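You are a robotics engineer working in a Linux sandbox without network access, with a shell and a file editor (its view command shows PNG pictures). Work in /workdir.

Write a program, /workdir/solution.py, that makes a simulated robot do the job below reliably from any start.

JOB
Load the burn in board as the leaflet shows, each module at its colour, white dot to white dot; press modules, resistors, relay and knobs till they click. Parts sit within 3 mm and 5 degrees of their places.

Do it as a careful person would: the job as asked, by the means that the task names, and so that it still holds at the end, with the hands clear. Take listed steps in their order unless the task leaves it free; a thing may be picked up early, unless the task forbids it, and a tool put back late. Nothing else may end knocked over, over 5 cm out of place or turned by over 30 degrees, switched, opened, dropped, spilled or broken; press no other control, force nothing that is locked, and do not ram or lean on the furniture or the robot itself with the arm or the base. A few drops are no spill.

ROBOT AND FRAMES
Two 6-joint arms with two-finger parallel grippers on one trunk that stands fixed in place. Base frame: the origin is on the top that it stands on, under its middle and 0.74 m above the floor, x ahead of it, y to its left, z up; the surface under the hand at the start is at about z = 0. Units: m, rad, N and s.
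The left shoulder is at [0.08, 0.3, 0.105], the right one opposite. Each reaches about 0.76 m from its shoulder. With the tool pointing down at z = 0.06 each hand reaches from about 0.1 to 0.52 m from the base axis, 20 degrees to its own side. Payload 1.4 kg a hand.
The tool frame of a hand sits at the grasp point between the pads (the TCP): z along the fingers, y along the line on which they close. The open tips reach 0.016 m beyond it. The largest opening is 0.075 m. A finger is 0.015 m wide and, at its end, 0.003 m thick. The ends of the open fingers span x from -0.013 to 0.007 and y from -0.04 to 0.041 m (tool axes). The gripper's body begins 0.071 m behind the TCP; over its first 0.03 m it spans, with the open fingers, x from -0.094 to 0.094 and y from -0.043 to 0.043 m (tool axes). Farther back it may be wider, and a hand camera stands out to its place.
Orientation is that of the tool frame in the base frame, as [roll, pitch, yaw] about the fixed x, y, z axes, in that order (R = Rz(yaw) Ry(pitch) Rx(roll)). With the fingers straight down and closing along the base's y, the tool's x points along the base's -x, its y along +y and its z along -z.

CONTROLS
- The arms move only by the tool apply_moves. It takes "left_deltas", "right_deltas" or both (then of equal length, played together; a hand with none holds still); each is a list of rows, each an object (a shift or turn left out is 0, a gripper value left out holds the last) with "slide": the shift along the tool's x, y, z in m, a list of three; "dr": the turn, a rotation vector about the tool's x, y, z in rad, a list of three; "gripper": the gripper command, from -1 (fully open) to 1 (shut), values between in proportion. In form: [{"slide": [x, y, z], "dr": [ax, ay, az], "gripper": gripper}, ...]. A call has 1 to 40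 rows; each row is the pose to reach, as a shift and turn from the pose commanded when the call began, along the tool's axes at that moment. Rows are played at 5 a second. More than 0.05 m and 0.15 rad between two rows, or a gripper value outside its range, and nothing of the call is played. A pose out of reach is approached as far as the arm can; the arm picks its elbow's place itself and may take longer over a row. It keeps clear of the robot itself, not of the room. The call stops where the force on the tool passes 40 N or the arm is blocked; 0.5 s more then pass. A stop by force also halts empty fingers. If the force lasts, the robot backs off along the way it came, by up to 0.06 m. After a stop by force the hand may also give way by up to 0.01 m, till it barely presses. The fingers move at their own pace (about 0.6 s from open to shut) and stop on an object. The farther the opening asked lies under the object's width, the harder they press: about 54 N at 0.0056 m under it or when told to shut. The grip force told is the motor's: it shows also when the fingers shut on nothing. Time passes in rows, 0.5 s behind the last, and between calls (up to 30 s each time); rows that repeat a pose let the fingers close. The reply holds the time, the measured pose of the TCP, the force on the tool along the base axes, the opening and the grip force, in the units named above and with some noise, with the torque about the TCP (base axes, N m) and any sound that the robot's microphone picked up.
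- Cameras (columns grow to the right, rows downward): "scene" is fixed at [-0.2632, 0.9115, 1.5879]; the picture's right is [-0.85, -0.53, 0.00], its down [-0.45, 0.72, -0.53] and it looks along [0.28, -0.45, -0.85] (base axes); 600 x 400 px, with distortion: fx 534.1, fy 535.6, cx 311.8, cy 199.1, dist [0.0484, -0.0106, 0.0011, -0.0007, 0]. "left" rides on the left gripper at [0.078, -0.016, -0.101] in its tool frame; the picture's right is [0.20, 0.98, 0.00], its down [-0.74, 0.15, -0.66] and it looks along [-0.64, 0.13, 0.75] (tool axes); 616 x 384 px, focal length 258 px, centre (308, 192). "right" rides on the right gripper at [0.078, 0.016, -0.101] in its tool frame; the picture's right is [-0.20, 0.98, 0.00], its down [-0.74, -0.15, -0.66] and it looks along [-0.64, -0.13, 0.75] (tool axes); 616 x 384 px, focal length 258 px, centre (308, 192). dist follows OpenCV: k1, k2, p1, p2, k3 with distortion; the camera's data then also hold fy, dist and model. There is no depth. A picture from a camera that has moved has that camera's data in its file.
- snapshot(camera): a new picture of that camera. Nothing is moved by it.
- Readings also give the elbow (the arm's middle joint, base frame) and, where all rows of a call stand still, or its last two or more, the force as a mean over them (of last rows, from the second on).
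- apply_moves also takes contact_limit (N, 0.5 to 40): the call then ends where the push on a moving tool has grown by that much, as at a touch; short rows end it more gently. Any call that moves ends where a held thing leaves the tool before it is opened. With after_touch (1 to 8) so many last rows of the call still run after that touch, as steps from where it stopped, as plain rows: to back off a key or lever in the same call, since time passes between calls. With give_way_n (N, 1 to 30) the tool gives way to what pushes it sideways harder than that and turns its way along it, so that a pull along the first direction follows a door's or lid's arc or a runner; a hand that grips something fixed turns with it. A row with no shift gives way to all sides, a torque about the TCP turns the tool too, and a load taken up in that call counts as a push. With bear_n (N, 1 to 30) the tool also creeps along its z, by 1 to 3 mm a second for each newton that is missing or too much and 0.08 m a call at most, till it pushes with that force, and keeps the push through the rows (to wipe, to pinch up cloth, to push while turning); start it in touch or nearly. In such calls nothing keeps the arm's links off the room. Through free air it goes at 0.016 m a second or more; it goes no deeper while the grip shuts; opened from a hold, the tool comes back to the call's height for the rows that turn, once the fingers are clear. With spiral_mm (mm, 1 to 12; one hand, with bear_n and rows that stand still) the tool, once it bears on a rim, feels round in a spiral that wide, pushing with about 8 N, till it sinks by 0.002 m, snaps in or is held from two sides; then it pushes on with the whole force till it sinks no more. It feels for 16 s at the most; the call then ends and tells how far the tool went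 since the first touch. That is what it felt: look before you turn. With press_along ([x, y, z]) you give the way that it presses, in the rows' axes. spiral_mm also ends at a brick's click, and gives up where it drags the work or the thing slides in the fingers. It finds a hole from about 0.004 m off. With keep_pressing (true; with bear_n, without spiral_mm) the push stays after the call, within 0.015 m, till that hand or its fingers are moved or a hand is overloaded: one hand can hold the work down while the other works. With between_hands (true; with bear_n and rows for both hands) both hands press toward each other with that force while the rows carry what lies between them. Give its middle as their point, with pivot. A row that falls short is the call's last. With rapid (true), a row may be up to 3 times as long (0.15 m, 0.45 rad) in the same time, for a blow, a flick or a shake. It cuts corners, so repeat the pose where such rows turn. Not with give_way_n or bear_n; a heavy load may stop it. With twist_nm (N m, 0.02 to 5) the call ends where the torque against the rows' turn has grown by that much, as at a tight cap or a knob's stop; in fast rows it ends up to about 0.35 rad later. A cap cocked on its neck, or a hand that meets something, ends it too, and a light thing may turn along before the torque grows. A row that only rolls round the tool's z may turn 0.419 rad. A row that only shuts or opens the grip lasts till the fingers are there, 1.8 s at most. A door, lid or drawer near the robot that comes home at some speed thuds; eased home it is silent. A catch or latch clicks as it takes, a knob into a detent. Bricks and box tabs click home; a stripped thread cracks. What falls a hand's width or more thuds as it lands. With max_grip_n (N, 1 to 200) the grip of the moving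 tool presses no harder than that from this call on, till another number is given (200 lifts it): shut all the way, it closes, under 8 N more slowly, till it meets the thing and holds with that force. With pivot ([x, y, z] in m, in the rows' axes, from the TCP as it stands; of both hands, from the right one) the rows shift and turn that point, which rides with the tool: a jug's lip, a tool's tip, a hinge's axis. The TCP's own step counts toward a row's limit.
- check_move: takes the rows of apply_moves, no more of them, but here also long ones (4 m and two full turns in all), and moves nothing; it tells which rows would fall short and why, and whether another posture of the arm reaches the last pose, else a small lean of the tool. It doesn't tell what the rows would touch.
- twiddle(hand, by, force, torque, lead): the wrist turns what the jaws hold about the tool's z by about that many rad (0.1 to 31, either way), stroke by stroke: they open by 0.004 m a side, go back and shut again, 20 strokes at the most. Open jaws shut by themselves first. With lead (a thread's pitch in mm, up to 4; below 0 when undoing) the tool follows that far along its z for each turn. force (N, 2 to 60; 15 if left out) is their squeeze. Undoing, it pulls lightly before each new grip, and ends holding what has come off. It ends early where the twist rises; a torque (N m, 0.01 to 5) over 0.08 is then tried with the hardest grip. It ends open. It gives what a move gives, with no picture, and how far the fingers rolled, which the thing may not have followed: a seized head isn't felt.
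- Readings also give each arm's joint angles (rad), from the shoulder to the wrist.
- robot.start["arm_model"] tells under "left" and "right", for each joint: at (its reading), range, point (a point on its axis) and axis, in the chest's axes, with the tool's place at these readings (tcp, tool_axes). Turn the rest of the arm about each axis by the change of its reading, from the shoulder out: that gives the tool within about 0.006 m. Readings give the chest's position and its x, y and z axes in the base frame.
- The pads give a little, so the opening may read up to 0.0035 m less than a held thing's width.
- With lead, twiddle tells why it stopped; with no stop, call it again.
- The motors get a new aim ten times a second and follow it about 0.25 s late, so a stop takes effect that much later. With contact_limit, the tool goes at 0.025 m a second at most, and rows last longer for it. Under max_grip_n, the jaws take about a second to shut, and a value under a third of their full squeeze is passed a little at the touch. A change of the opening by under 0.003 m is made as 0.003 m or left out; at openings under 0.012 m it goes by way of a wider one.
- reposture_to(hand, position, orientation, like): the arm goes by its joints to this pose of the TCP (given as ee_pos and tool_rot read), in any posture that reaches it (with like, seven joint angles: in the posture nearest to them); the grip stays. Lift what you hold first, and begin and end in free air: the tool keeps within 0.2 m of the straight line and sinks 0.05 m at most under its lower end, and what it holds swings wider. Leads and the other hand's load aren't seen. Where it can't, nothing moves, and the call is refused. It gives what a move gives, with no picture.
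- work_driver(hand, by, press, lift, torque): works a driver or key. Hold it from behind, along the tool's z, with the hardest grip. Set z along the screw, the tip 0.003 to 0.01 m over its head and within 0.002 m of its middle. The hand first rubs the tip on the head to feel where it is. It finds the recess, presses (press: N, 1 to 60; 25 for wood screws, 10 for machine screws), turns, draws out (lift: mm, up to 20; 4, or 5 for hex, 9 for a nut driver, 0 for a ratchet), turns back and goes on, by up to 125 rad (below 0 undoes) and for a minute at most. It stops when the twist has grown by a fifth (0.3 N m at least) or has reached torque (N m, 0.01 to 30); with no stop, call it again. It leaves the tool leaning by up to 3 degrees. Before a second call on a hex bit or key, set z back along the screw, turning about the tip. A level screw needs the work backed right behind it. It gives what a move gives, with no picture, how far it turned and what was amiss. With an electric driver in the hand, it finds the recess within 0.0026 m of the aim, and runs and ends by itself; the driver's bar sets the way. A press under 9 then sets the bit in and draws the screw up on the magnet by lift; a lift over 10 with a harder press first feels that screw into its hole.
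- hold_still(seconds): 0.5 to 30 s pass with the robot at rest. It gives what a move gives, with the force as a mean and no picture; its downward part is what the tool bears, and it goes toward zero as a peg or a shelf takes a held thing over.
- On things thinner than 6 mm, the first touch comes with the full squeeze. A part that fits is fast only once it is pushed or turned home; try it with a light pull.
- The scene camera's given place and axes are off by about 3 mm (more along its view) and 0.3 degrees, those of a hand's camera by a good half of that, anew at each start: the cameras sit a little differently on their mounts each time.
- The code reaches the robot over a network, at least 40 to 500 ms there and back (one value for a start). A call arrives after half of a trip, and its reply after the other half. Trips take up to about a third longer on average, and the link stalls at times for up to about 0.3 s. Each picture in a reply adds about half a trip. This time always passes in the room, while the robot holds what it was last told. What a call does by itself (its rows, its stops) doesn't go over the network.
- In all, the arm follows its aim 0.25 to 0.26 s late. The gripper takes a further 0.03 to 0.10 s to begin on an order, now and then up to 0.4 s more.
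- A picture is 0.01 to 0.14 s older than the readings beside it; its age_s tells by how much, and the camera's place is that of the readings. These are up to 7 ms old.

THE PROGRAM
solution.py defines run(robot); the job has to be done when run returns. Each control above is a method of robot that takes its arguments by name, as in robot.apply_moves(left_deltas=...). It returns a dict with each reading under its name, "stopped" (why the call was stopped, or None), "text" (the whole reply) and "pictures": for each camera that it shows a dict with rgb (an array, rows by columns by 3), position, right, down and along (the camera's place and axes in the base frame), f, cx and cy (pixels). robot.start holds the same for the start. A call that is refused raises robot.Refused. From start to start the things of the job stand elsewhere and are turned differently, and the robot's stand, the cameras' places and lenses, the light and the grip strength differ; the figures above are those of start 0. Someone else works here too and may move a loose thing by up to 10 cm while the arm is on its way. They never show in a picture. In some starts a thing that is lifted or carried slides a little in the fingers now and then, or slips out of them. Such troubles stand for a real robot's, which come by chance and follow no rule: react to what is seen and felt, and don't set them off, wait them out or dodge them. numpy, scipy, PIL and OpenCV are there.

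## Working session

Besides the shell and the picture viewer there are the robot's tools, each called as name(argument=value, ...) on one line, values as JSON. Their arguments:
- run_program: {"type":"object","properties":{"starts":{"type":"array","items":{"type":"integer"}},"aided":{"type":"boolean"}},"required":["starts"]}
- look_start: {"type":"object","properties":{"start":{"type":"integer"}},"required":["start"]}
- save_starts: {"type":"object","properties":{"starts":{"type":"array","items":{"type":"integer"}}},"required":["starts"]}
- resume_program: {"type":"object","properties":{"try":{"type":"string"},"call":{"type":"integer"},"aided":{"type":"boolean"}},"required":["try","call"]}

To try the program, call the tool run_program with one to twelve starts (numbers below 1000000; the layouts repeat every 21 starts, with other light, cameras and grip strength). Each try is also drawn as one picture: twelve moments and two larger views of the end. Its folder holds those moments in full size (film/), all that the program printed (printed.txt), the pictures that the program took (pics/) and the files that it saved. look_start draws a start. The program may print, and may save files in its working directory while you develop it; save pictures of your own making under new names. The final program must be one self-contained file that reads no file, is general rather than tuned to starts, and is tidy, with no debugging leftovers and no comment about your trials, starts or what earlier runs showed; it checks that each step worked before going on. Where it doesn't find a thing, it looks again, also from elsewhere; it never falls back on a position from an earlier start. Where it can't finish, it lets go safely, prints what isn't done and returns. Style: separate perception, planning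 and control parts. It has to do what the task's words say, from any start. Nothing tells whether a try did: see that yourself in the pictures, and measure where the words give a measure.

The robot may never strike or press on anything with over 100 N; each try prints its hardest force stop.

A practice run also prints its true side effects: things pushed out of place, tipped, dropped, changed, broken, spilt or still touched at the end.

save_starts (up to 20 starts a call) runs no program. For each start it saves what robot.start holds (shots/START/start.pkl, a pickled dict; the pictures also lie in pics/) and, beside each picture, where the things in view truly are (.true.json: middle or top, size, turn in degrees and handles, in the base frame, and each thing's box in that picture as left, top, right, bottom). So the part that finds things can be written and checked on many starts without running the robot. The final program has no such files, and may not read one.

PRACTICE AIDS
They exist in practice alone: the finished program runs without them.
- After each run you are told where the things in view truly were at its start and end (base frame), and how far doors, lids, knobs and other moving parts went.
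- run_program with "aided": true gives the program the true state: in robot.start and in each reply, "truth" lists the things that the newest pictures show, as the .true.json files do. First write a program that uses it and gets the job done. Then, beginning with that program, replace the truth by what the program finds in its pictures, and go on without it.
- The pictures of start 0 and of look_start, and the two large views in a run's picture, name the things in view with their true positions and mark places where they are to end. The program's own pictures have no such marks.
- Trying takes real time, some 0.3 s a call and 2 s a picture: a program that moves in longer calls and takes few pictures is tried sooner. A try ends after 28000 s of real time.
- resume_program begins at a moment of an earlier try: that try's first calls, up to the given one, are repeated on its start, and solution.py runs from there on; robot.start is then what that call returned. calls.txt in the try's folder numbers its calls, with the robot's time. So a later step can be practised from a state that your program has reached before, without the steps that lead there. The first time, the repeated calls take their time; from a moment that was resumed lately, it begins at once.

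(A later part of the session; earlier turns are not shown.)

```bash
cd /workdir; cat src/p3_kinematics.py src/p4_vision.py
```

```text
# ======================================================================================
# Kinematics
# ======================================================================================

JOINT_LOW = np.array([-2.5, -1.53, 0.035, -1.535, -1.535, -2.059])
JOINT_HIGH = np.array([2.5, 2.059, 3.054, 1.535, 1.535, 2.059])
SHOULDER, UPPER_ARM, FOREARM, WRIST = 0.02, 0.264, (0.245, 0.06), 0.074
LINKS = [((0, 0, 0), 2, 0.0), ((SHOULDER, 0, 0), 1, 0.0), ((0, 0, UPPER_ARM), 1, -np.pi / 2),
         ((FOREARM[0], 0, FOREARM[1]), 1, -np.pi / 2), ((0, 0, -WRIST), 0, 0.0), ((0, 0, 0), 2, 0.0)]
DOWN = np.diag([-1.0, 1, -1, 1])
WRIST_TO_TOOL = shift(-0.044, 0, -0.1663) @ DOWN
ARM_BASE = {hand: np.array([0.06, 0.3 * SIDE[hand], 0.105]) for hand in HANDS}
CAMERA_MOUNT = {"left": from_vector([0.078, -0.016, -0.1012, -0.599, -0.4875, 1.304]),
                "right": from_vector([0.0777, 0.016, -0.102, -0.514, -0.632, 1.690])}


def chain(hand, angles):
    """The tool's pose, a point on each joint's axis and the axes, for one set of angles or a stack."""
    T, points, axes = pose(None, ARM_BASE[hand]), [], []
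    for k, (offset, axis, zero) in enumerate(LINKS):
        T = T @ pose(None, offset) @ turn(axis, angles[..., k] + zero)
        points.append(T[..., :3, 3])
        axes.append(T[..., :3, axis])
    return T @ WRIST_TO_TOOL, np.stack(points, -2), np.stack(axes, -2)


def joint_angles(hand, T):
    """The angles that give a tool pose with the elbow up; NaN where it is too far."""
    wrist = T @ inverse(WRIST_TO_TOOL)
    centre = wrist[..., :3, 3] - ARM_BASE[hand]
    pan = heading(centre)
    M = turn(2, -pan) @ wrist
    pitch = np.arctan2(M[..., 0, 2], M[..., 2, 2])
    out = np.hypot(centre[..., 0], centre[..., 1]) - SHOULDER + WRIST * np.sin(pitch)
    high = centre[..., 2] + WRIST * np.cos(pitch)
    forearm = np.hypot(*FOREARM)
    cosine = (out ** 2 + high ** 2 - UPPER_ARM ** 2 - forearm ** 2) / (2 * UPPER_ARM * forearm)
    bend = np.arccos(np.where(np.abs(cosine) < 0.99, cosine, np.nan))
    lift = np.arctan2(out, high) - np.arctan2(forearm * np.sin(bend), UPPER_ARM + forearm * cosine)
    elbow = bend + np.arctan2(FOREARM[1], FOREARM[0])
    return np.stack([pan, lift, elbow, pitch - lift - elbow + np.pi, np.arcsin(np.clip(-M[..., 1, 2], -1, 1)),
                     np.arctan2(M[..., 1, 0], M[..., 1, 1])], axis=-1)


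def joint_room(angles):
    """How far the angles are from the nearest limit; an outstretched elbow counts as one."""
    room = np.minimum(angles - JOINT_LOW, JOINT_HIGH - angles).min(-1)
    return np.nan_to_num(np.minimum(room, (angles[..., 2] - 0.5) / 4), nan=-1)


def body_room(hand, angles):
    """How much farther the hand is from its own arm's base and upper arm than the robot wants it to be."""
    tool, joints, _ = chain(hand, angles)
    points = apply(tool, np.array([CAMERA_MOUNT[hand][:3, 3], (-0.03, 0, -0.05), (-0.044, 0, -0.13)]))
    rooms = []
    for a, b, wanted in ((joints[..., :1, :] * (1, 1, 0), joints[..., :1, :], mm(96, 120, 105)),
                         (joints[..., 1:2, :], joints[..., 2:3, :], mm(75, 112, 92))):
        share = np.clip(((points - a) * (b - a)).sum(-1) / np.square(b - a).sum(-1), 0, 1)
        rooms.append((np.linalg.norm(points - a - share[..., None] * (b - a), axis=-1) - wanted).min(-1))
    return np.nan_to_num(np.minimum(*rooms), nan=-1)


def point_jacobian(hand, angles, point):
    """How a point that rides with the tool moves for each joint, one row a joint."""
    _, points, axes = chain(hand, angles)
    return np.cross(axes, point[..., None, :] - points)


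def weight_torques(hand, angles):
    """Roughly the torque that the arm's own weight puts on each joint."""
    tool, points, axes = chain(hand, angles)
    upper, fore, wrist = ((points[..., k, :] + points[..., k + 1, :]) / 2 for k in (1, 2, 3))
    gripper = (tool @ (-0.04, 0, -0.09, 1))[..., :3]
    masses = [(1.2, upper, 1), (1.0, fore, 2), (0.45, wrist, 3), (0.4, points[..., 4, :], 4), (0.7, gripper, 5)]
    return sum(-9.81 * mass * np.cross(axes, centre[..., None, :] - points)[..., 2] * (np.arange(6) <= last)
               for mass, centre, last in masses)


def arm_shape(hand, angles, with_hand=True):
    """Rough solids round an arm's links."""
    tool, points, axes = chain(hand, angles)
    shape = Shape()
    for a, b in zip(points[1:3], points[2:4]):
        along = unit(b - a)
        frame = 0.042 * np.array([along, axes[1], np.cross(along, axes[1])])
        shape.solid([(b if u > 0 else a) + (u, v, w) @ frame for u, v, w in itertools.product((-1, 1), repeat=3)])
    if with_hand:
        shape.solid(apply(tool, mm(*itertools.product((-100, 105), (-65, 65), (-270, 18)))))
    return shape


class Calibration:
    """How an arm truly stands for given readings.

    The rows of terms are: each joint's zero error, its give per N m, its backlash, and small moves of
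    the arm's base and of its flange. sense tells which way each joint last turned, from -1 to 1.
    """

    USUAL = np.array([[0] * 6, [0, 1, 2, 10, 10, 0], [-2.5, -1, -1, -1, -2, -1], [0] * 6, [0] * 6]) * 1e-3
    SPREAD = np.array([[30, 30, 30, 50, 50, 50], [1, 1, 2, 6, 6, 1], [1.5] * 6, [1, 1, 1, 2, 2, 2],
                       [0.5, 0.5, 0.5, 3, 3, 3]]) * 1e-3

    def __init__(self, hand):
        self.hand = hand
        self.terms = self.USUAL.copy()
        self.shunned = []

    def dislike(self, angles):
        """For each posture, how many of those in which something went wrong lie near it."""
        return sum((np.abs(angles - shunned).max(-1) < 0.25 for shunned in self.shunned), np.zeros(angles.shape[:-1]))

    def slack(self, weight, sense):
        return self.terms[0] + self.terms[1] * weight + self.terms[2] * sense

    def ends(self):
        base = pose(None, ARM_BASE[self.hand])
        return base @ from_vector(self.terms[3]) @ inverse(base), from_vector(self.terms[4])

    def tool(self, angles, sense=0.0, weight=None):
        weight = weight_torques(self.hand, angles) if weight is None else weight
        base, flange = self.ends()
        return base @ chain(self.hand, angles + self.slack(weight, sense))[0] @ flange

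    def angles(self, T, sense=0.0):
        """The readings at which the tool truly has this pose."""
        base, flange = self.ends()
        true = joint_angles(self.hand, inverse(base) @ T @ inverse(flange))
        return true - self.slack(weight_torques(self.hand, true), sense)


@dataclass
class Sighting:
    """The board's pose in a tool's frame, with the arm's readings at that moment."""
    hand: str
    angles: np.ndarray
    sense: np.ndarray
    board: np.ndarray
    whitening: np.ndarray


def calibrate(calibrations, sightings, board, rounds=3):
    """Fits both arms' terms and the level board's pose to all sightings; returns the board's pose."""
    state = np.concatenate([[*board[:3, 3], heading(board[:3, 0])]] + [calibrations[h].terms.ravel() for h in HANDS])
    usual = np.concatenate([state[:2], [BOARD_TOP, state[3]]] + [Calibration.USUAL.ravel()] * 2)
    scale = np.concatenate([[1, 1, 0.1 * MM, 10]] + [Calibration.SPREAD.ravel()] * 2)
    groups = []
    for hand in HANDS:
        own = [s for s in sightings if s.hand == hand]
        if own:
            angles, sense, seen, whitening = (np.array([getattr(s, name) for s in own])
                                              for name in ("angles", "sense", "board", "whitening"))
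            groups.append((hand, angles, sense, weight_torques(hand, angles), seen, whitening))

    def misses(x):
        for hand, terms in zip(HANDS, x[4:].reshape(2, 5, 6)):
            calibrations[hand].terms = terms
        back = inverse(planar(x[0], x[1], x[3], x[2]))
        return np.concatenate([(whitening @ to_vector(back @ calibrations[hand].tool(a, s, w) @ seen)[..., None])[..., 0]
                               for hand, a, s, w, seen, whitening in groups])

    for k in range(rounds):
        miss = misses(state)
        trust = np.repeat(1 / (1 + np.square(miss).mean(1) / (4.0 * 8 ** (rounds - 1 - k))), 6)
        J = np.array([(misses(state + step) - miss).ravel() for step in np.eye(len(state)) * 1e-6]).T / 1e-6
        state = state - np.linalg.solve(J.T @ (J * trust[:, None]) + np.diag(scale ** -2),
                                        J.T @ (trust * miss.ravel()) + (state - usual) / scale ** 2)
    misses(state)
    return planar(state[0], state[1], state[3], state[2])

# ======================================================================================
# Perception
# ======================================================================================

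class View:
    """A picture with its camera, its colour maps and the solids of the hand that took it."""

    def __init__(self, picture, gain=1.0, hand=None, hand_pose=None):
        self.picture = picture
        self.rgb = cv2.GaussianBlur(picture["rgb"] * np.float32(gain), (0, 0), 0.6)
        self.focal = np.array([picture["f"], picture.get("fy", picture["f"])])
        self.centre = np.array([picture["cx"], picture["cy"]]) - 0.5
        self.size = np.array(self.rgb.shape[1::-1])
        self.camera = camera_pose(picture)
        self.maps = {}
        self.free = np.pad(np.ones(self.size[::-1] - 2, np.float32), 1)
        self.own_solids = []
        if hand is not None:
            self.own_solids = moved_planes(hand.planes, hand_pose)
            for corners in hand.hulls:
                self.cover(apply(hand_pose, corners))

    def pixels(self, local):
        return local[..., :2] / np.maximum(local[..., 2:], 1e-3) * self.focal + self.centre

    def project(self, points):
        return self.pixels(apply(inverse(self.camera), points))

    def open_to(self, local, border=4):
        """Which points, given in the camera's frame, are in the picture and not behind the hand."""
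        uv = self.pixels(local)
        inside = (local[:, 2] > 0.02) & (uv > border).all(1) & (uv < self.size - border).all(1)
        inside[inside] = ~hidden(local[inside], np.zeros(3), self.own_solids, -0.8 * MM)
        return inside

    def sees(self, points, border=4):
        return self.open_to(apply(inverse(self.camera), np.atleast_2d(points)), border)

    def evidence(self, colour, blur=1.0):
        """A map that is 1 where the colour shows, -1 where it does not and 0 where nothing is known."""
        if (colour, blur) not in self.maps:
            signed = (2 * COLOUR_MAPS[colour](*cv2.split(self.rgb)) - 1) * self.free
            self.maps[colour, blur] = cv2.GaussianBlur(signed.astype(np.float32), (0, 0), blur)
        return self.maps[colour, blur]

    def cover(self, corners):
        """Leaves out of the colour maps what lies behind a solid, given by its corners in the camera's frame."""
        outline = cv2.convexHull(self.pixels(corners).astype(np.float32)).round().astype(np.int32)
        cv2.fillConvexPoly(self.free, outline, 0)
        cv2.polylines(self.free, [outline], True, 0, 3)


def camera_pose(picture):
    u, _, v = np.linalg.svd(np.array([picture["right"], picture["down"], picture["along"]], float).T)
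    return pose(u @ v, picture["position"])


def sample(image, uv):
    """Bilinear samples of an image at an array of pixel positions."""
    flat = uv.reshape(-1, 2).astype(np.float32)
    padded = np.resize(flat, (len(flat) // 1000 + 1, 1000, 2)) if len(flat) else np.zeros((1, 1, 2), np.float32)
    values = cv2.remap(image, padded, None, cv2.INTER_LINEAR, borderMode=cv2.BORDER_REPLICATE)
    return values.reshape(-1, *image.shape[2:])[:len(flat)].reshape(*uv.shape[:-1], *image.shape[2:])


def ramp(x, low, high):
    return np.clip((x - low) / (high - low), 0, 1)


def visible_edges(view, shape, T, blockers=None):
    """The edge samples that show when the shape stands at T in the camera's frame."""
    edges = shape.edges
    eye = inverse(T)[:3, 3]
    sight = unit(eye - edges[:, :3])
    first, second = (edges[:, 6:9] * sight).sum(1), (edges[:, 9:12] * sight).sum(1)
    shown = np.where(edges[:, 16] > 0, first * second < 0, np.maximum(first, second) > 0.12)
    edges = edges[shown]
    edges = edges[view.open_to(apply(T, edges[:, :3]))]
    edges = edges[~hidden(edges[:, :3], eye, shape.planes)]
    if blockers is not None and len(blockers):
        edges = edges[~hidden(apply(T, edges[:, :3]), np.zeros(3), blockers, -0.3 * MM)]
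    return edges


def edge_normals(view, edges, T):
    """Pixel positions of edge samples and their outward normals in the picture."""
    local = apply(T, edges[:, :3])
    uv = view.pixels(local)
    along = unit(view.pixels(local + edges[:, 3:6] @ T[:3, :3].T * 1e-4) - uv)
    normal = along[:, ::-1] * (1, -1)
    outward = view.pixels(local + edges[:, 12:15] @ T[:3, :3].T * 1e-4) - uv
    return uv, normal * np.where((normal * outward).sum(1) < 0, -1, 1)[:, None]


def measure_edges(view, edges, T, reach):
    """Seeks each edge across its line; gives the pixel found, the normal and the edge's strength."""
    uv, normal = edge_normals(view, edges, T)
    offsets = np.arange(-reach - 1, reach + 1.1, 0.5)
    across = uv[:, None] + normal[:, None] * offsets[:, None]
    aside = (normal[:, ::-1] * (1, -1))[:, None]
    profile = sum(sample(view.rgb, across + aside * k) for k in (-0.9, 0, 0.9)) / 3
    slope = profile[:, 2:] - profile[:, :-2]
    step = edges[:, 15:16]
    strength = np.where(step == 0, np.linalg.norm(slope, axis=2), np.maximum(slope.sum(2) * step, 0) / 3 ** 0.5)
    before, middle, after = strength[:, :-2], strength[:, 1:-1], strength[:, 2:]
    offsets = offsets[2:-2]
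    peaks = (middle >= before) & (middle > after)
    merit = peaks * np.sqrt(middle) * np.exp(-0.5 * (offsets / (0.7 * reach)) ** 2)
    pick = np.arange(len(uv)), merit.argmax(1)
    bend = np.minimum(before[pick] - 2 * middle[pick] + after[pick], -1e-6)
    offset = offsets[pick[1]] + 0.25 * np.clip((before[pick] - after[pick]) / bend, -1, 1)
    return uv + normal * offset[:, None], normal, middle[pick] * peaks[pick]


def edge_jacobian(view, points, normal, T):
    """How far each edge moves across its line for a small move of the shape in its own frame."""
    local = apply(T, points)
    scaled = normal * view.focal / local[:, 2:]
    pull = np.c_[scaled, -(scaled * local[:, :2]).sum(1) / local[:, 2]] @ T[:3, :3]
    return np.hstack([pull, np.cross(points, pull)])


@dataclass
class Fit:
    pose: np.ndarray
    quality: float
    count: int
    information: np.ndarray
    match: float = 0.0


def fit_edges(view, shape, T, prior, blockers=None, reaches=(3, 2, 1.5), anchor=None):
    """Refines a shape's pose in the camera's frame until its edges lie on the picture's.

    prior is the information matrix of the anchor pose, for moves in the shape's own frame.
    """
    anchor = T if anchor is None else anchor
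    edges = visible_edges(view, shape, T, blockers)
    if len(edges) < 12:
        return Fit(T, 0.0, 0, np.zeros((6, 6)))
    for reach in reaches:
        found, normal, strength = measure_edges(view, edges, T, reach)
        trust = ramp(strength, 3, 14)
        for _ in range(4):
            miss = ((found - view.pixels(apply(T, edges[:, :3]))) * normal).sum(1)
            weight = trust / (1 + (miss / (0.3 * reach)) ** 2) ** 2 / (0.8 * reach) ** 2
            J = edge_jacobian(view, edges[:, :3], normal, T)
            information = J.T @ (J * weight[:, None])
            pull = J.T @ (weight * miss) - prior @ to_vector(inverse(anchor) @ T)
            T = T @ from_vector(np.linalg.solve(information + prior, pull))
    agree = trust * np.exp(-0.5 * (miss / 0.6) ** 2)
    return Fit(T, float(agree.mean()), int(agree.sum()), information)


def colour_score(view, shape, poses, blur=1.0):
    """For each pose in the camera's frame: pixels that agree with the shape's colours less those that don't, and all that show."""
    rotation, place = poses[:, :3, :3].astype(np.float32), poses[:, None, :3, 3].astype(np.float32)
    score, shown = np.zeros(len(poses)), np.zeros(len(poses))
    for colour, patches in shape.patches.items():
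        patches = patches.astype(np.float32)
        local = patches[:, :3] @ rotation.transpose(0, 2, 1) + place
        facing = np.maximum(-((patches[:, 3:6] @ rotation.transpose(0, 2, 1)) * local).sum(2), 0)
        area = patches[:, 6] * facing * view.focal.prod() / np.maximum(local[..., 2], 0.05) ** 3
        uv = view.pixels(local)
        area *= sample(view.free, uv)
        score += (area * sample(view.evidence(colour, blur), uv)).sum(1)
        shown += np.abs(area).sum(1)
    return score, shown


def search_pose(view, shape, T, root, rounds=7, count=160, blurs=(2.0, 1.0)):
    """Narrows a cloud of poses round T down to those that match the colours best.

    The columns of root are independent moves, in the shape's frame, of one standard deviation each.
    """
    rng = np.random.default_rng(0)
    size = root.shape[1]
    mean, scatter = np.zeros(size), np.eye(size)
    for k in range(rounds):
        draws = mean + rng.standard_normal((count, size)) @ np.linalg.cholesky(scatter).T
        draws[0] = mean
        score, shown = colour_score(view, shape, T @ from_vector(draws @ root.T), blurs[k * len(blurs) // rounds])
        score = score - 0.004 * np.median(shown) * np.square(draws).sum(1)
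        best = draws[np.argsort(-score)[:count // 8]]
        mean = best.mean(0)
        scatter = 0.85 * np.atleast_2d(np.cov(best.T)) + 0.15 * scatter + 1e-6 * np.eye(size)
    return T @ from_vector(root @ mean)


def green_map(r, g, b):
    return ramp((g - np.maximum(r, b)) / (g + 10), 0.02, 0.16)


def socket_map(r, g, b):
    warm = ramp((r - np.maximum(g, b)) / (r + 10), -0.14, -0.04)
    return warm * ramp(cv2.erode(np.maximum(r, g), np.ones((3, 3))), 95, 65)


def red_map(r, g, b):
    return ramp((r - np.maximum(g, b)) / (r + 10), 0.29, 0.43)


def pink_map(r, g, b):
    return ramp((r - g) / (r + 10), 0.08, 0.18) * ramp((b - g) / (r + 10), -0.06, -0.01)


def blue_map(r, g, b):
    return ramp((b - (r + g) / 2) / (b + 10), 0.25, 0.39)


def yellow_map(r, g, b):
    return ramp((np.minimum(r, g) - b) / (r + 10), 0.22, 0.4) * ramp(r / (g + 5), 0.85, 1.0)


def white_map(r, g, b):
    """1 on lit white or bare metal, a half on the greys that these have in shade."""
    level = np.maximum(r, g) + 10
    blueness = (b - r) / level
    plain = ramp(np.abs(r - g) / level, 0.23, 0.14) * ramp((g - b) / level, 0.3, 0.2)
    lit, shaded = ramp(g, 100, 125) * ramp(blueness, 0.22, 0.14), ramp(g, 45, 65) * ramp(blueness, 0.14, 0.06)
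    return plain * np.maximum(lit, shaded / 2)


def black_map(r, g, b):
    level = np.maximum(np.maximum(r, g), b)
    tint = (level - np.minimum(np.minimum(r, g), b)) / (level + 10)
    return np.maximum(ramp(level, 48, 30), ramp(tint, 0.16, 0.09) * ramp(level, 100, 72))


COLOUR_MAPS = {"green": green_map, "socket": socket_map, "red": red_map, "pink": pink_map, "blue": blue_map,
               "yellow": yellow_map, "white": white_map, "black": black_map}
```

```bash
cd /workdir; cat src/p5_perceive.py; cat src/p5b_parts.py | head -150
```

```text
class HandView(View):
    """A picture from a hand's camera, with the readings of its arm."""

    def __init__(self, picture, arm, angles):
        self.picture, self.arm, self.hand = picture, arm, arm.hand
        self.angles, self.sense, self.opening = angles, arm.sense.copy(), arm.opening
        self.renew()

    def renew(self):
        """Takes the colour balance and the camera's pose from what is now known of the arm."""
        self.mount = self.arm.mount
        super().__init__(self.picture, self.arm.gain, hand_shape(round(self.opening / MM)), inverse(self.mount))
        self.place()

    def place(self):
        self.tool = self.arm.calibration.tool(self.angles, self.sense)
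        self.camera = self.tool @ self.mount


def colour_balance(views):
    """The gains that give the bench its usual colour in a camera's pictures."""
    points = bench_grid(0.01)[12:50, 22:-22].reshape(-1, 3)
    colours = np.vstack([sample(view.picture["rgb"], view.project(points[view.sees(points)])) for view in views])
    red, green, blue = colours.T.astype(float)
    bench = colours[(blue > 0.97 * red) & (blue > 0.97 * green) & (blue < 1.9 * red) & (blue > 45)]
    return BENCH_COLOUR / np.median(bench, axis=0) if len(bench) > 100 else np.ones(3)


def fit_mount(views):
    """Where the camera sits on the tool, from the outline of the open fingers in its pictures."""
    nominal = inverse(CAMERA_MOUNT[views[0].hand])
    prior = adjoint(nominal).T @ spread(*mm(2, 2, 2, 3, 3, 3)) @ adjoint(nominal)
    moves = []
    for view in views:
        bare, fingers = View(view.picture), Shape()
        fingers.edges = hand_shape(round(view.opening / MM, 1)).edges
        fits = [fit_edges(bare, fingers, nominal @ shift(x, y), prior, reaches=(9, 6, 4, 3, 2, 1.5), anchor=nominal)
                for x, y in mm((0, 0), (0, -2), (0, 2), (-3, 0), (3, 0))]
        best = max(fits, key=lambda fit: fit.quality)
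        if best.quality > 0.7:
            moves.append(to_vector(inverse(nominal) @ best.pose))
    return inverse(nominal @ from_vector(np.median(moves, axis=0))) if moves else inverse(nominal)


def bench_grid(cell):
    """Level points all over the bench, in rows along x and columns along y."""
    x, y = np.mgrid[-0.02:0.78:cell, -0.62:0.62:cell]
    return np.stack([x, y, 0 * x], axis=-1)


def from_above(view, colour, grid, height, blur=1.0):
    """A colour's evidence laid on a level grid at this height."""
    local = apply(inverse(view.camera), grid + height * UP)
    return sample(view.evidence(colour, blur), view.pixels(local)) * (local[..., 2] > 0.03)


def camera_doubt(T, shift_sigma, turn_sigma):
    """Moves in the frame of a thing, at T in the camera's frame, that stand for errors of the camera's pose."""
    return adjoint(inverse(T)) @ np.diag([shift_sigma] * 3 + [turn_sigma] * 3)


def board_is_sure(fit, least=70):
    return fit.quality > 0.52 and fit.count > least


def search_board(view, shape, guess, slack, blockers=None):
    """Fits the board near a guess, in the camera's frame, that may be off by slack times a few millimetres."""
    def fit_from(start, reaches):
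        return fit_edges(view, shape, start, spread(*[0.02] * 3, *[0.2] * 3), blockers, reaches)

    root = np.hstack([np.diag([2 * MM, 2 * MM, 0, 0, 0, 0.006])[:, [0, 1, 5]], camera_doubt(guess, MM, 0.007)]) * slack
    rng, best = np.random.default_rng(0), fit_from(guess, (4, 3, 2, 1.5))
    for attempt in range(6):
        if best.quality > 0.72:
            break
        start = guess @ from_vector(root @ rng.standard_normal(9) * 0.7 * (attempt > 0))
        near = search_pose(view, shape, start, root, rounds=12, count=160, blurs=(5, 3, 2, 1))
        best = max(best, fit_from(near, (5, 4, 3, 2, 1.5, 1.5)), key=lambda fit: fit.quality)
    if slack > 2 and board_is_sure(best):
        others = [fit_from(best.pose @ shift(x), (2, 1.5)) for x in (COLUMNS[:2] - COLUMNS[1::-1])]
        best = max([best] + others, key=lambda fit: fit.quality)
    return best


def find_board(view, shape):
    """Seeks the board all over the bench in one picture; gives its fit, or None."""
    cell, size = 6 * MM, 29
    grid = bench_grid(cell)
    tops = {colour: rows[rows[:, 5] > 0.5] for colour, rows in shape.patches.items()}
    seen = {colour: from_above(view, colour, grid, BOARD_TOP + rows[:, 2].mean(), 2.0).astype(np.float32)
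            for colour, rows in tops.items() if len(rows)}
    peaks = []
    for yaw in np.arange(0, 360, 6) * DEG:
        score = 0
        for colour in seen:
            cells = np.round(apply(turn(2, yaw), tops[colour][:, :3])[:, :2] / cell).astype(int) + size
            kernel = np.zeros((2 * size + 1, 2 * size + 1), np.float32)
            np.add.at(kernel, tuple(cells.T), tops[colour][:, 6])
            score = score + cv2.filter2D(seen[colour], -1, kernel, borderType=cv2.BORDER_CONSTANT)
        peaks.append((score.max(), *grid.reshape(-1, 3)[score.argmax(), :2], yaw))
    best = max(peaks)
    if best[0] < 0.12 * sum(rows[:, 6].sum() for rows in tops.values()):
        return None
    opposite = max(peak for peak in peaks if np.cos(peak[3] - best[3]) < -0.9)
    fits = [search_board(view, shape, inverse(view.camera) @ planar(x, y, yaw, BOARD_TOP), 4) for _, x, y, yaw in (best, opposite)]
    best = max(fits, key=lambda fit: fit.quality)
    return best if best.quality > 0.68 and best.count > 400 else None


def sighting(view, fit):
    """What a fit of the board tells about its arm, allowing for what the arm's model cannot hold."""
    seen = view.mount @ fit.pose
    doubt = camera_doubt(seen, 0.4 * MM, 0.0015)
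    covariance = 4 * np.linalg.inv(fit.information + spread(*[0.1] * 6)) + doubt @ doubt.T
    return Sighting(view.hand, view.angles, view.sense, seen, np.linalg.inv(np.linalg.cholesky(covariance)))


@dataclass(eq=False)
class Part:
    """A part as it was last seen; votes tell which of the ways that look alike its print speaks for."""
    kind: Kind
    pose: np.ndarray
    merit: float
    votes: np.ndarray = 0.0
    seated: bool = False

    def likely_ways(self):
        votes = self.votes + np.zeros(len(self.kind.same_look))
        return self.kind.same_look[votes > votes.max() - 1]

    def goals(self, place):
        """The poses in which it would be rightly at a place, as far as its print has been read."""
        return place @ self.kind.same_use @ inverse(self.kind.same_look[np.argmax(self.votes)])


@dataclass(eq=False)
class Seat:
    """Where a part belongs, in the board's frame."""
    name: str
    kind: Kind
    pose: np.ndarray
    part: Part = None


def board_seats(views):
    """The seats in the leaflet's order; the modules' colours are read from the patches before their sockets."""
    sockets = list(itertools.product(ROWS, COLUMNS))
    redness = np.zeros(len(sockets))
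    for view, fit in views:
        for k, (y, x) in enumerate(sockets):
            points = np.c_[rectangle(x + PATCH_OFFSET, y + MARK_OFFSET, 9 * MM, 3 * MM), np.zeros(4)]
            local = apply(fit.pose, points)
            shown = view.open_to(local) & ~hidden(points, inverse(fit.pose)[:3, 3], BOARD.planes)
            redness[k] += shown @ sample(view.evidence("red") - view.evidence("blue"), view.pixels(local))
    kinds = [RED_MODULE if value > np.median(redness) else BLUE_MODULE for value in redness]
    places = [(RESISTOR, x, RESISTOR_ROW, SOCKET_FLOOR) for x in COLUMNS]
    places += [(RELAY, RELAY_COLUMN, RESISTOR_ROW, SOCKET_FLOOR)]
    places += [(kind, x, y, SOCKET_FLOOR) for kind, (y, x) in zip(kinds, sockets)]
    places += [(SINK, 0, y, POST_SHOULDER) for y in ROWS]
    places += [(KNOB, x, y, POST_SHOULDER + 5 * MM) for y in ROWS for x in (-POST_COLUMN, POST_COLUMN)]
    return [Seat(f"{kind.name} {1 + [other[0] for other in places[:k]].count(kind)}", kind, shift(x, y, z + kind.half[2]))
            for k, (kind, x, y, z) in enumerate(places)]


class Scene:
    """What is known of the bench and the things on it."""

    def __init__(self, arms):
        self.arms = arms
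        self.bench, self.slack = shift(0.34), 0.1
        self.board = self.leaflet = self.mat = None
        self.parts, self.board_views, self.phantoms = [], [], []
        self.surveyed = False

    def loaded_board(self):
        """The board's shape with the parts that sit on it; the heat sinks have play, so their edges don't count."""
        shape = copy.deepcopy(BOARD)
        for part in self.parts:
            if part.seated:
                shape.include(part.kind.shape, inverse(self.board) @ part.pose, part.kind is not SINK)
        return shape

    def fixtures(self):
        things = [(STAND, np.eye(4)), (surroundings_shape(self.slack), self.bench)]
        things += [(BOARD, self.board), (LEAFLET, self.leaflet), (MAT, self.mat)]
        return [(shape, T) for shape, T in things if T is not None]

    def things(self, *without):
        return self.fixtures() + [(part.kind.shape, part.pose) for part in self.parts if part not in without]

    def blockers(self, view, T, radius, things):
        """The solids, in the camera's frame, that may hide a thing of this radius at T."""
        eye, back = view.camera[:3, 3], inverse(view.camera)
        ray = eye + np.linspace(0, 1, 40)[:, None] * (T[:3, 3] - eye)
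        planes = np.concatenate([moved_planes(shape.planes, at) for shape, at in things])
        outside = (planes[..., :3] @ ray.T + planes[..., 3:]).max(1).min(1)
        return moved_planes(planes[outside < radius], back)

    def support(self, point):
        """The height of what a loose part would lie on here."""
        for shape, T in ((BOARD, self.board), (MAT, self.mat)):
            if T is not None and (np.abs(apply(inverse(T), point)[:2]) < np.abs(np.vstack(shape.hulls)).max(0)[:2]).all():
                return BOARD_TOP + 5 * MM if shape is BOARD else MAT_TOP
        return 0.0


class TopView:
    """Several pictures laid together on the bench, each counting where it shows the most detail."""

    CELL = 3 * MM

    def __init__(self, scene, views):
        self.views, self.grid = views, bench_grid(self.CELL)
        self.solids = {view: solids_round(scene, view) for view in views}
        coarse = self.grid[1::3, 1::3] + 0.01 * UP
        self.details = [cv2.resize(self.detail(view, coarse.reshape(-1, 3)).reshape(coarse.shape[:2]),
                                   self.grid.shape[1::-1]) for view in views]

    def detail(self, view, points):
        """Pixels per mm with which a view shows level faces at these points; 0 where it does not."""
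        sight = view.camera[:3, 3] - points
        distance = np.linalg.norm(sight, axis=1)
        shown = view.sees(points)
        shown[shown] = ~hidden(points[shown], view.camera[:3, 3], self.solids[view], -6 * MM)
        return (shown * view.focal[0] * MM / distance * np.sqrt(np.maximum(sight[:, 2] / distance, 0))).astype(np.float32)

    def evidence(self, colour, height):
        weights = [detail ** 4 for detail in self.details]
        total = sum(weight * from_above(view, colour, self.grid, height) for view, weight in zip(self.views, weights))
        return (total / (sum(weights) + 0.2 ** 4)).astype(np.float32)

    def matches(self, shape, yaws, height=0.0):
        """For each cell, the best agreement of a level shape that stands there, from -1 to 1, and its yaw."""
        patches = {colour: rows[rows[:, 5] > 0.5] for colour, rows in shape.patches.items()}
        size = int(max(np.linalg.norm(rows[:, :2], axis=1).max() for rows in patches.values()) / self.CELL) + 2
        layers = [(self.evidence(colour, height + z), rows[rows[:, 2].round(2) == z])
                  for colour, rows in patches.items() for z in np.unique(rows[:, 2].round(2))]
        scores = []
        for yaw in yaws:
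            score = 0
            for seen, rows in layers:
                kernel = np.zeros((2 * size + 1, 2 * size + 1), np.float32)
                cells = np.round(apply(turn(2, yaw), rows[:, :3])[:, :2] / self.CELL).astype(int) + size
                np.add.at(kernel, tuple(cells.T), rows[:, 6])
                score = score + cv2.filter2D(seen, -1, kernel, borderType=cv2.BORDER_CONSTANT)
            scores.append(score)
        total = sum(np.abs(rows[:, 6]).sum() for _, rows in layers)
        return np.max(scores, axis=0) / total, yaws[np.argmax(scores, axis=0)]

    def best_match(self, shape, yaws, least):
        score, yaw = self.matches(shape, yaws)
        cell = np.unravel_index(score.argmax(), score.shape)
        return planar(*self.grid[cell][:2], yaw[cell]) if score[cell] > least else None

    def peaks(self, score, least, apart):
        """The cells where a score is greatest within some distance, the best first."""
        size = 2 * int(apart / self.CELL) + 1
        cells = np.argwhere((score >= cv2.dilate(score, np.ones((size, size)))) & (score > least))
        return sorted(map(tuple, cells), key=lambda cell: -score[cell])

    def best_views(self, points, count):
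        merit = np.array([self.detail(view, points).mean() * (self.detail(view, points) > 0).mean() ** 2 for view in self.views])
        return [self.views[k] for k in np.argsort(-merit)[:count] if merit[k] > 0.2]
```

```bash
cd /workdir; cat src/p5b_parts.py | tail -n +151; cat src/p6_paths.py
```

```text
def solids_round(scene, view):
    """The robot's own solids and the leaflet, in the base frame, as they stood for a view."""
    shapes = [(STAND, np.eye(4)), (arm_shape(view.hand, view.angles, False), np.eye(4))]
    shapes += [(arm_shape(hand, angles), np.eye(4)) for hand, angles in view.others.items()]
    shapes += [(LEAFLET, scene.leaflet)] if scene.leaflet is not None else []
    return np.concatenate([moved_planes(shape.planes, T) for shape, T in shapes])


def level_doubt(T, across, up, tilt, yaw):
    """Independent errors of a pose along the base's axes, as moves in its own frame."""
    return np.kron(np.eye(2), T[:3, :3].T) @ np.diag([across, across, up, tilt, tilt, yaw])


def fit_part(view, kind, guess, root, blockers=None):
    """Fits a part near a guess in the camera's frame; root holds the guess's errors as columns."""
    prior, fits = np.linalg.inv(root @ root.T + 1e-10 * np.eye(6)), []
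    starts = [(search_pose(view, kind.shape, guess, root), (3, 2, 1.5, 1.5)), (guess, (5, 4, 3, 2, 1.5, 1.5))]
    if kind is SINK:
        starts += [(T @ shift(y=y), reaches) for T, reaches in starts for y in mm(-9, -4.5, 4.5, 9)]
    for start, reaches in starts:
        fit = fit_edges(view, kind.shape, start, prior, blockers, reaches, anchor=guess)
        score, shown = colour_score(view, kind.shape, fit.pose[None])
        fit.match = float(score[0] / max(shown[0], 30))
        fits.append(fit)
    return max(fits, key=merit)


def resting(kind, faces, point, support, yaws):
    """Poses of a part that lies at a point with one of these faces up."""
    tops = np.abs(faces[:, 2, :3]) @ kind.half
    return (pose(None, np.c_[np.tile(point[:2], (len(tops), 1)), support + tops])[:, None] @ turn(2, yaws) @ faces[:, None]).reshape(-1, 4, 4)


def tumbled(kind, flat, ground, count=6000):
    """Poses round these flat ones, most of them aslant, each of which rests on the ground."""
    rng = np.random.default_rng(0)
    poses = flat[rng.integers(len(flat), size=count)]
    turns = rng.standard_normal((count, 3)) * rng.choice((0.2, 1, 1), (count, 1)) * (0.3, 0.3, 0.1) / length_of(kind) ** 0.5
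    poses[:, :3, :3] = Rotation.from_rotvec(turns).as_matrix() @ poses[:, :3, :3]
    poses[:, :2, 3] += rng.standard_normal((count, 2)) * 5 * MM
    points = apply(poses, part_points(kind)[::1 + len(part_points(kind)) // 200])
    poses[:, 2, 3] += (ground.height(points) - points[..., 2]).max(1)
    return poses


def length_of(kind):
    """How many times longer than a module a part is, at least 1."""
    return max(kind.half.max() / (20 * MM), 1.0)


def fit_likeliest(view, kind, poses, blockers):
    """Fits a part from those of many poses that match the picture's colours best."""
    local = inverse(view.camera) @ poses
    score = np.concatenate([colour_score(view, kind.shape, local[k:k + 1000], 1.5)[0] for k in range(0, len(local), 1000)])
    fits = []
    while len(fits) < 3 and np.isfinite(score.max()):
        k = score.argmax()
        root = level_doubt(poses[k], 3 * MM, 3 * MM, 0.1 / length_of(kind), 0.15 / length_of(kind))
        fits.append(fit_part(view, kind, local[k], root, blockers))
        score[gap(poses[k] @ kind.same_look[:, None], poses)[1].min(0) < 0.45 / length_of(kind)] = -np.inf
    return max(fits, key=merit)


def fit_lying(scene, view, kind, point, yaw, without=None):
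    """Fits a part that lies somehow within a centimetre or so of a point: flat or, once parts may have fallen, aslant."""
    things = scene.things(without)
    blockers = scene.blockers(view, pose(None, point), kind.half.max() * 2, things)
    offsets = pose(None, mm(*itertools.product((-8, -4, 0, 4, 8), (-8, -4, 0, 4, 8), (0,))))
    yaws = yaw + np.arange(0, 360, 360 if kind is SINK else 15) * DEG
    flat = (offsets[:, None] @ resting(kind, kind.lies, point, scene.support(point), yaws)).reshape(-1, 4, 4)
    fit = fit_likeliest(view, kind, flat, blockers)
    if merit(fit) < 1.5 and scene.surveyed:
        other = fit_likeliest(view, kind, tumbled(kind, flat, Terrain(things)), blockers)
        fit = other if merit(other) > merit(fit) + 0.1 else fit
    return fit, blockers


def merit(fit):
    return fit.quality + fit.match


def is_sure(fit):
    return fit.quality > 0.5 and merit(fit) > 0.6 and fit.count >= 12


def distance_to(part, point):
    return np.linalg.norm(np.maximum(np.abs(apply(inverse(part.pose), point)) - part.kind.half, 0))


def overlaps(part, other):
    """Whether two parts claim the same room."""
    return min(distance_to(part, other.pose[:3, 3]), distance_to(other, part.pose[:3, 3])) < 3 * MM


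def without_known(scene, view, colour):
    """A view whose colour maps leave out the known parts that have this colour."""
    view = copy.copy(view)
    view.free, view.maps = view.free.copy(), {}
    for part in scene.parts:
        for corners in part.kind.shape.hulls if colour in part.kind.shape.patches else ():
            local = apply(inverse(view.camera) @ part.pose, corners)
            if local[:, 2].min() > 0.03:
                view.cover(local)
    return view


def candidates(scene, top, kind, on_board):
    """Places on the bench or the board where the colours hint at a part of this kind, each with a yaw, the likeliest first."""
    floor = on_board * (BOARD_TOP + (20 * MM if kind in (SINK, KNOB) else 10 * MM))
    if kind is SINK:
        score, yaws = top.matches(kind.shape, np.arange(0, 180, 2) * DEG, floor + kind.half[2])
        cells = top.peaks(score, -0.1, 0.02)
    else:
        seen, size = top.evidence(kind.colour, floor + kind.half.min() * 1.5), np.median(kind.half) / top.CELL
        if kind in MODULES:
            seen = cv2.morphologyEx(seen, cv2.MORPH_CLOSE, cv2.getStructuringElement(cv2.MORPH_ELLIPSE, (9, 9)))
        score = cv2.GaussianBlur(seen, (0, 0), 0.75 * size) - cv2.GaussianBlur(seen, (0, 0), 2.2 * size)
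        cells, yaws = top.peaks(score, 0.2, 0.012), 0 * score
    for cell in cells:
        point = top.grid[cell] + floor * UP
        x, y, _ = point - scene.bench[:3, 3]
        if x < BENCH_BACK and abs(y) < BENCH_SIDE - 0.02 and (scene.support(point) > MAT_TOP) == on_board:
            if all(distance_to(part, point + kind.half.min() * UP) > 3 * MM for part in scene.parts):
                yield point, yaws[cell]


def find_parts(scene, views, kind):
    """Loose parts of a kind that are not known yet, the surest first."""
    top, found = TopView(scene, [without_known(scene, view, kind.colour) for view in views]), []
    places = list(itertools.islice(candidates(scene, top, kind, False), 4 if scene.surveyed else kind.count + 6))
    places += itertools.islice(candidates(scene, top, kind, True), 4 if scene.surveyed else 0)
    for point, yaw in places:
        fits = []
        for view in top.best_views(point + mm((0, 0, 20), (15, 0, 5), (-15, 0, 5), (0, 15, 5), (0, -15, 5)), 2):
            fit, _ = fit_lying(scene, view, kind, point, yaw)
            doubts = sum(other is kind and np.linalg.norm((place - point)[:2]) < 0.02 for other, place in scene.phantoms)
            if is_sure(fit):
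                fits.append(Part(kind, view.camera @ fit.pose, merit(fit) - 0.3 * doubts))
        found += sorted(fits, key=lambda part: -part.merit)[:1]
    kept = []
    for part in sorted(found, key=lambda part: -part.merit):
        if not any(overlaps(part, other) for other in scene.parts + kept):
            kept.append(part)
    return kept


def legibility(view, face, lettering, cell=0.25 * MM):
    """How much better a print, at a pose in the camera's frame, reads this way round than upside down."""
    sheet = np.zeros((80, 400), np.uint8)
    cv2.putText(sheet, lettering.text, (10, 60), cv2.FONT_HERSHEY_SIMPLEX, 2, 255, 7)
    left, top, width, height = cv2.boundingRect(sheet)
    size = np.round(2 * lettering.half / cell).astype(int)
    ink = cv2.resize(sheet[top:top + height, left:left + width], tuple(size), interpolation=cv2.INTER_AREA)
    along, across = np.meshgrid(*((np.arange(count) - (count - 1) / 2) * cell for count in size + (36, 24)))
    uv = view.pixels(apply(face, np.stack([along, -across, 0 * along], -1)))
    seen = sample(view.rgb, uv)[..., :2].sum(-1)
    seen = cv2.morphologyEx(seen, cv2.MORPH_CLOSE, np.ones((25, 1))) - seen
    blur = 1 / np.linalg.norm([uv[0, 1] - uv[0, 0], uv[1, 0] - uv[0, 0]], axis=1)
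    ink = cv2.GaussianBlur(np.pad(ink, 8).astype(np.float32), (0, 0), sigmaX=blur[0], sigmaY=blur[1])
    seen, ink = (image - cv2.GaussianBlur(image, (0, 0), 5) for image in (seen, ink))
    upright, inverted = (cv2.matchTemplate(seen, ink[8:-8, 8:-8][::way, ::way].copy(), cv2.TM_CCOEFF_NORMED).max()
                         for way in (1, -1))
    return (upright - inverted) * ramp(max(upright, inverted), 0.55, 0.75)


def print_votes(view, kind, T, blockers=()):
    """For each way round that a part at T, in the camera's frame, could be: how far the picture speaks for it."""
    votes, lettering = np.zeros(len(kind.same_look)), kind.lettering
    if lettering is None:
        return votes
    along, across = np.meshgrid(np.linspace(-1, 1, 21), (-2.3, -1.9, -0.5, 0, 0.5, 1.9, 2.3))
    points = np.c_[along.ravel() * lettering.half[0], across.ravel() * lettering.half[1], 0 * along.ravel()]
    for (k, way), use in itertools.product(enumerate(kind.same_look), kind.same_use):
        face = T @ (way @ use) @ lettering.frame
        local = apply(face, points)
        facing = -face[:3, 2] @ unit(face[:3, 3])
        shown = (view.open_to(local) & ~hidden(local, np.zeros(3), blockers)).reshape(along.shape).all(0)
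        if facing > 0.25 and shown.mean() > 0.4:
            rows = sample(view.rgb, view.pixels(local)).sum(1).reshape(along.shape)[:, shown].mean(1)
            darkness = 1 - rows[2:5].mean() / min(rows[:2].mean(), rows[5:].mean())
            detail = view.focal[0] * MM / np.linalg.norm(face[:3, 3]) * facing
            vote = np.clip(darkness / 0.04 - 1, -1, 2)
            if vote > 0 and shown.mean() > 0.7:
                vote += 5 * legibility(view, face, lettering)
            votes[k] += vote * ramp(detail, 0.25, 0.9) * shown.mean()
    return votes


def refit_loose(scene, view, part, doubt=3 * MM):
    """Fits a loose part near where it is thought to be; gives the fit, with its pose in the camera's frame."""
    blockers = scene.blockers(view, part.pose, part.kind.half.max() * 1.5, scene.things(part))
    corners = apply(part.pose, np.array(list(itertools.product((-1, 1), repeat=3))) * (part.kind.half + 4 * MM))
    supports, long = [scene.support(corner) for corner in corners], length_of(part.kind)
    uneven = np.ptp(supports) > 0 or max(supports) > MAT_TOP or gap(part.pose, levelled(part.pose))[1] > 0.05
    root = level_doubt(part.pose, doubt, 3 * MM if uneven else 1.5 * MM, (0.12 if uneven else 0.012) / long ** 0.5, doubt / (40 * MM) / long)
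    fit = fit_part(view, part.kind, inverse(view.camera) @ part.pose, root, blockers)
    if is_sure(fit):
        part.votes = part.votes + print_votes(view, part.kind, fit.pose, blockers)
    return fit


def laid_down(scene, kind, T):
    """The pose of a part that lies flat on what is under it, if T is nearly that; else T."""
    flat = levelled(T)
    flat[2, 3] = scene.support(T[:3, 3]) + np.abs(flat[2, :3]) @ kind.half
    return flat if flat[2, 3] < BOARD_TOP + 5 * MM and gap(flat, T)[0] < 4 * MM and gap(flat, T)[1] * kind.half.max() < 1.5 * MM else T


def fit_held(view, kind, held):
    """Fits a part between the fingers; held is its likely pose in the tool's frame."""
    fits = []
    for slide in (1, 3):
        pivot = apply(inverse(held), (0, 0, 10 * MM))
        swing = 0.03 if kind is SINK else 0.06
        doubt = np.diag([1.5 * MM * slide, 0.7 * MM, 1.5 * MM * slide, 0.01, swing * slide, 0.01])
        root = adjoint(pose(held[:3, :3].T, pivot)) @ doubt
        fits.append(fit_part(view, kind, inverse(view.mount) @ held, root))
        if merit(fits[-1]) > 1.3:
            break
    return max(fits, key=merit)


def fit_loaded_board(scene, view, blockers=None):
    """Fits the board, with what sits on it, near where it is thought to be."""
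    shape, guess = scene.loaded_board(), inverse(view.camera) @ scene.board
    fit = search_board(view, shape, guess, 1, blockers)
    return fit if board_is_sure(fit) else search_board(view, shape, guess, 4, blockers)


def fit_seated(scene, view, part, board):
    """Fits a part at its seat; board is the board's pose in the camera's frame."""
    placed = board @ inverse(scene.board)
    things = [(BOARD, scene.board)] + [(other.kind.shape, other.pose) for other in scene.parts if other.seated and other is not part]
    blockers = np.concatenate([moved_planes(shape.planes, placed @ T) for shape, T in things])
    return fit_part(view, part.kind, placed @ part.pose, level_doubt(part.pose, 0.5 * MM, 3 * MM, 0.4 * MM / part.kind.half.max(), 0.01), blockers)


# ======================================================================================
# Planning: clearance, routes and places to look from
# ======================================================================================

@lru_cache(maxsize=None)
def hand_points(hand, opening_mm):
    """Points on the fingers' ends, and points on the rest of the hand with its camera."""
    tip_a, root_a, base_a, tip_b, root_b, base_b, body = hand_shape(opening_mm).hulls
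    camera = apply(CAMERA_MOUNT[hand], mm(*itertools.product((-21, 21), (-21, 21), (-23, 2))))
    ends = np.vstack([surface_points(tip, 4 * MM) for tip in (tip_a, tip_b)])
    rest = [surface_points(solid, 13 * MM) for solid in (root_a, base_a, root_b, base_b, body, camera)]
    return ends, np.vstack(rest)


# Room to keep, in mm: beside and above the fingers' ends, then beside and above the rest of the hand.
GRAZING, TIGHT, ROOMY, FREE = (0, 0.3, 2, 0), (2, 1, 6, 3), (6, 4, 12, 8), (16, 15, 20, 18)
# The room that a route keeps from some distance after its start and before its end; the second will do at a pinch.
ROUTE_ROOMS = (((0.006, TIGHT), (0.018, ROOMY), (0.04, FREE)), ((0.02, TIGHT), (0.06, ROOMY)))
LOWEST_FLIGHT = 38 * MM


@dataclass
class Outfit:
    """What an arm moves about: its hand at an opening and the points, in the tool's frame, of what it holds."""
    calibration: Calibration
    opening: float = WIDEST
    load: np.ndarray = field(default_factory=lambda: np.zeros((0, 3)))

    def clears(self, terrain, angles, room, tools=None):
        """For a stack of joint angles: whether they are allowed and leave this room."""
        hand = self.calibration.hand
        good = (joint_room(angles) > 0.01) & (body_room(hand, angles) > 0)
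        tools = self.calibration.tool(angles) if tools is None else tools
        ends, rest = hand_points(hand, round(self.opening / MM))
        joints = chain(hand, angles)[1]
        wrist = np.stack([joints[:, 3], joints[:, 4], (joints[:, 2] + joints[:, 3] * 2) / 3,
                          (joints[:, 2] * 2 + joints[:, 3]) / 3, (tools @ (-0.044, 0, -0.12, 1))[:, :3]], axis=1)
        good[good] = terrain.clears(wrist[good], 44, 40)
        good[good] = terrain.clears(apply(tools[good], np.vstack([ends, self.load])), *room[:2])
        good[good] = terrain.clears(apply(tools[good], rest), *room[2:])
        return good


def effort(angles):
    """A measure of how long a change of the joint angles takes."""
    return np.linalg.norm(angles * (1.3, 1.3, 1.0, 0.7, 0.7, 0.6), axis=-1)


def joint_line(a, b, step=0.02):
    return np.linspace(a, b, int(effort(b - a) / step) + 2)


def tool_line(calibration, start, end, step=2 * MM):
    """Joint angles along the straight way between two tool poses."""
    distance, angle = gap(start, end)
    return calibration.angles(between(start, end, np.linspace(0, 1, int(max(distance, angle * 0.15) / step) + 2)))


def raised(calibration, angles):
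    """Poses above the given one, some drawn in as well, each tipped no more than the wrist needs."""
    tool = calibration.tool(angles)
    frame = pose(turn(2, angles[0])[:3, :3], tool[:3, 3])
    options = [angles]
    for lift, back in [(0.02, 0), (0.04, 0), (0.07, 0), (0.11, 0), (0.16, 0), (0.05, 0.06), (0.1, 0.12), (0.15, 0.2)]:
        tips = np.array([0, 8, -8, 16, -16, 24, 32, 45]) * DEG
        solved = calibration.angles(frame @ shift(-back, 0, lift) @ turn(1, -tips) @ inverse(frame) @ tool)
        options += list(solved[joint_room(solved) > 0.03][:1])
    return options


def plan_route(terrain, outfit, start, goal):
    """A short clear way between two sets of joint angles, closely spaced, or None."""
    calibration, corners = outfit.calibration, mm((0, -40, 15), (0, 40, 15), (-94, 0, -60), (94, 0, -90))
    ends = [apply(calibration.tool(a), corners) for a in (start, goal)]
    lowest = np.vstack([mm((0, 0, 15)), outfit.load])

    def is_clear(a, b, rooms):
        line = joint_line(a, b)
        tools = calibration.tool(line)
        away = np.minimum(*(np.linalg.norm(apply(tools, corners) - end, axis=2).max(1) for end in ends))
        zone = np.searchsorted([distance for distance, _ in rooms], away) - 1
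        return ((apply(tools[away > 0.06], lowest)[..., 2] > LOWEST_FLIGHT).all()
                and all(outfit.clears(terrain, line[zone == k], room, tools[zone == k]).all() for k, (_, room) in enumerate(rooms)))

    def price(route):
        return effort(np.diff(route, axis=0)).sum() + calibration.dislike(np.linspace(route[1:-2], route[2:-1], 12)).mean() * 10

    if not np.isfinite(goal).all():
        return None
    for rooms in ROUTE_ROOMS:
        firsts = [a for a in raised(calibration, start) if is_clear(start, a, rooms)]
        lasts = [b for b in raised(calibration, goal) if is_clear(b, goal, rooms)]
        routes = [np.array([start, a, b, goal]) for a in firsts for b in lasts]
        routes += [np.array([start, a, np.r_[(a[0] + b[0]) / 2, via, 0, (a[5] + b[5]) / 2], b, goal])
                   for a in firsts[::2] for b in lasts[::2] for via in ((0.1, 1.2, 1.2), (-0.4, 1.8, 1.2))]
        for route in sorted(routes, key=price):
            if all(is_clear(a, b, rooms) for a, b in zip(route[1:-2], route[2:-1])):
                return np.vstack([joint_line(a, b) for a, b in zip(route, route[1:])])
    return None


class Lookouts:
    """Postures of one arm from which its camera looks down on the bench."""

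    def __init__(self, hand, view):
        rng = np.random.default_rng(1)
        angles = rng.uniform((-1.5, -0.7, 0.6, 0.3, -0.8, -1.95), (1.5, 1.2, 2.3, 1.45, 0.8, 1.95), (60000, 6))
        tools = chain(hand, angles)[0]
        cameras = tools @ CAMERA_MOUNT[hand]
        x, y, z = tools[:, :3, 3].T
        good = (z > 0.06) & (z < 0.33) & (x > 0.1) & (y * SIDE[hand] > -0.08) & (y * SIDE[hand] < 0.56)
        good &= (tools[:, 2, 2] < -0.6) & (cameras[:, 2, 2] < -0.45)
        self.angles = angles[good][:2500]
        self.view = view
        self.zone = cv2.erode(view.free, np.ones((21, 21)))

    def detail(self, calibration, points, normal=UP):
        """Pixels per mm with which each posture sees each point of a face; 0 where it does not."""
        cameras = calibration.tool(self.angles) @ CAMERA_MOUNT[calibration.hand]
        local = apply(inverse(cameras), points).astype(np.float32)
        distance = np.linalg.norm(local, axis=2)
        facing = -np.einsum("vpi,vi->vp", local, normal @ cameras[:, :3, :3]) / distance
        shown = sample(self.zone, self.view.pixels(local)) * (local[..., 2] > 0.05) * (facing > 0.45)
        return shown * self.view.focal[0] * MM / distance * np.sqrt(np.maximum(facing, 0))
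```

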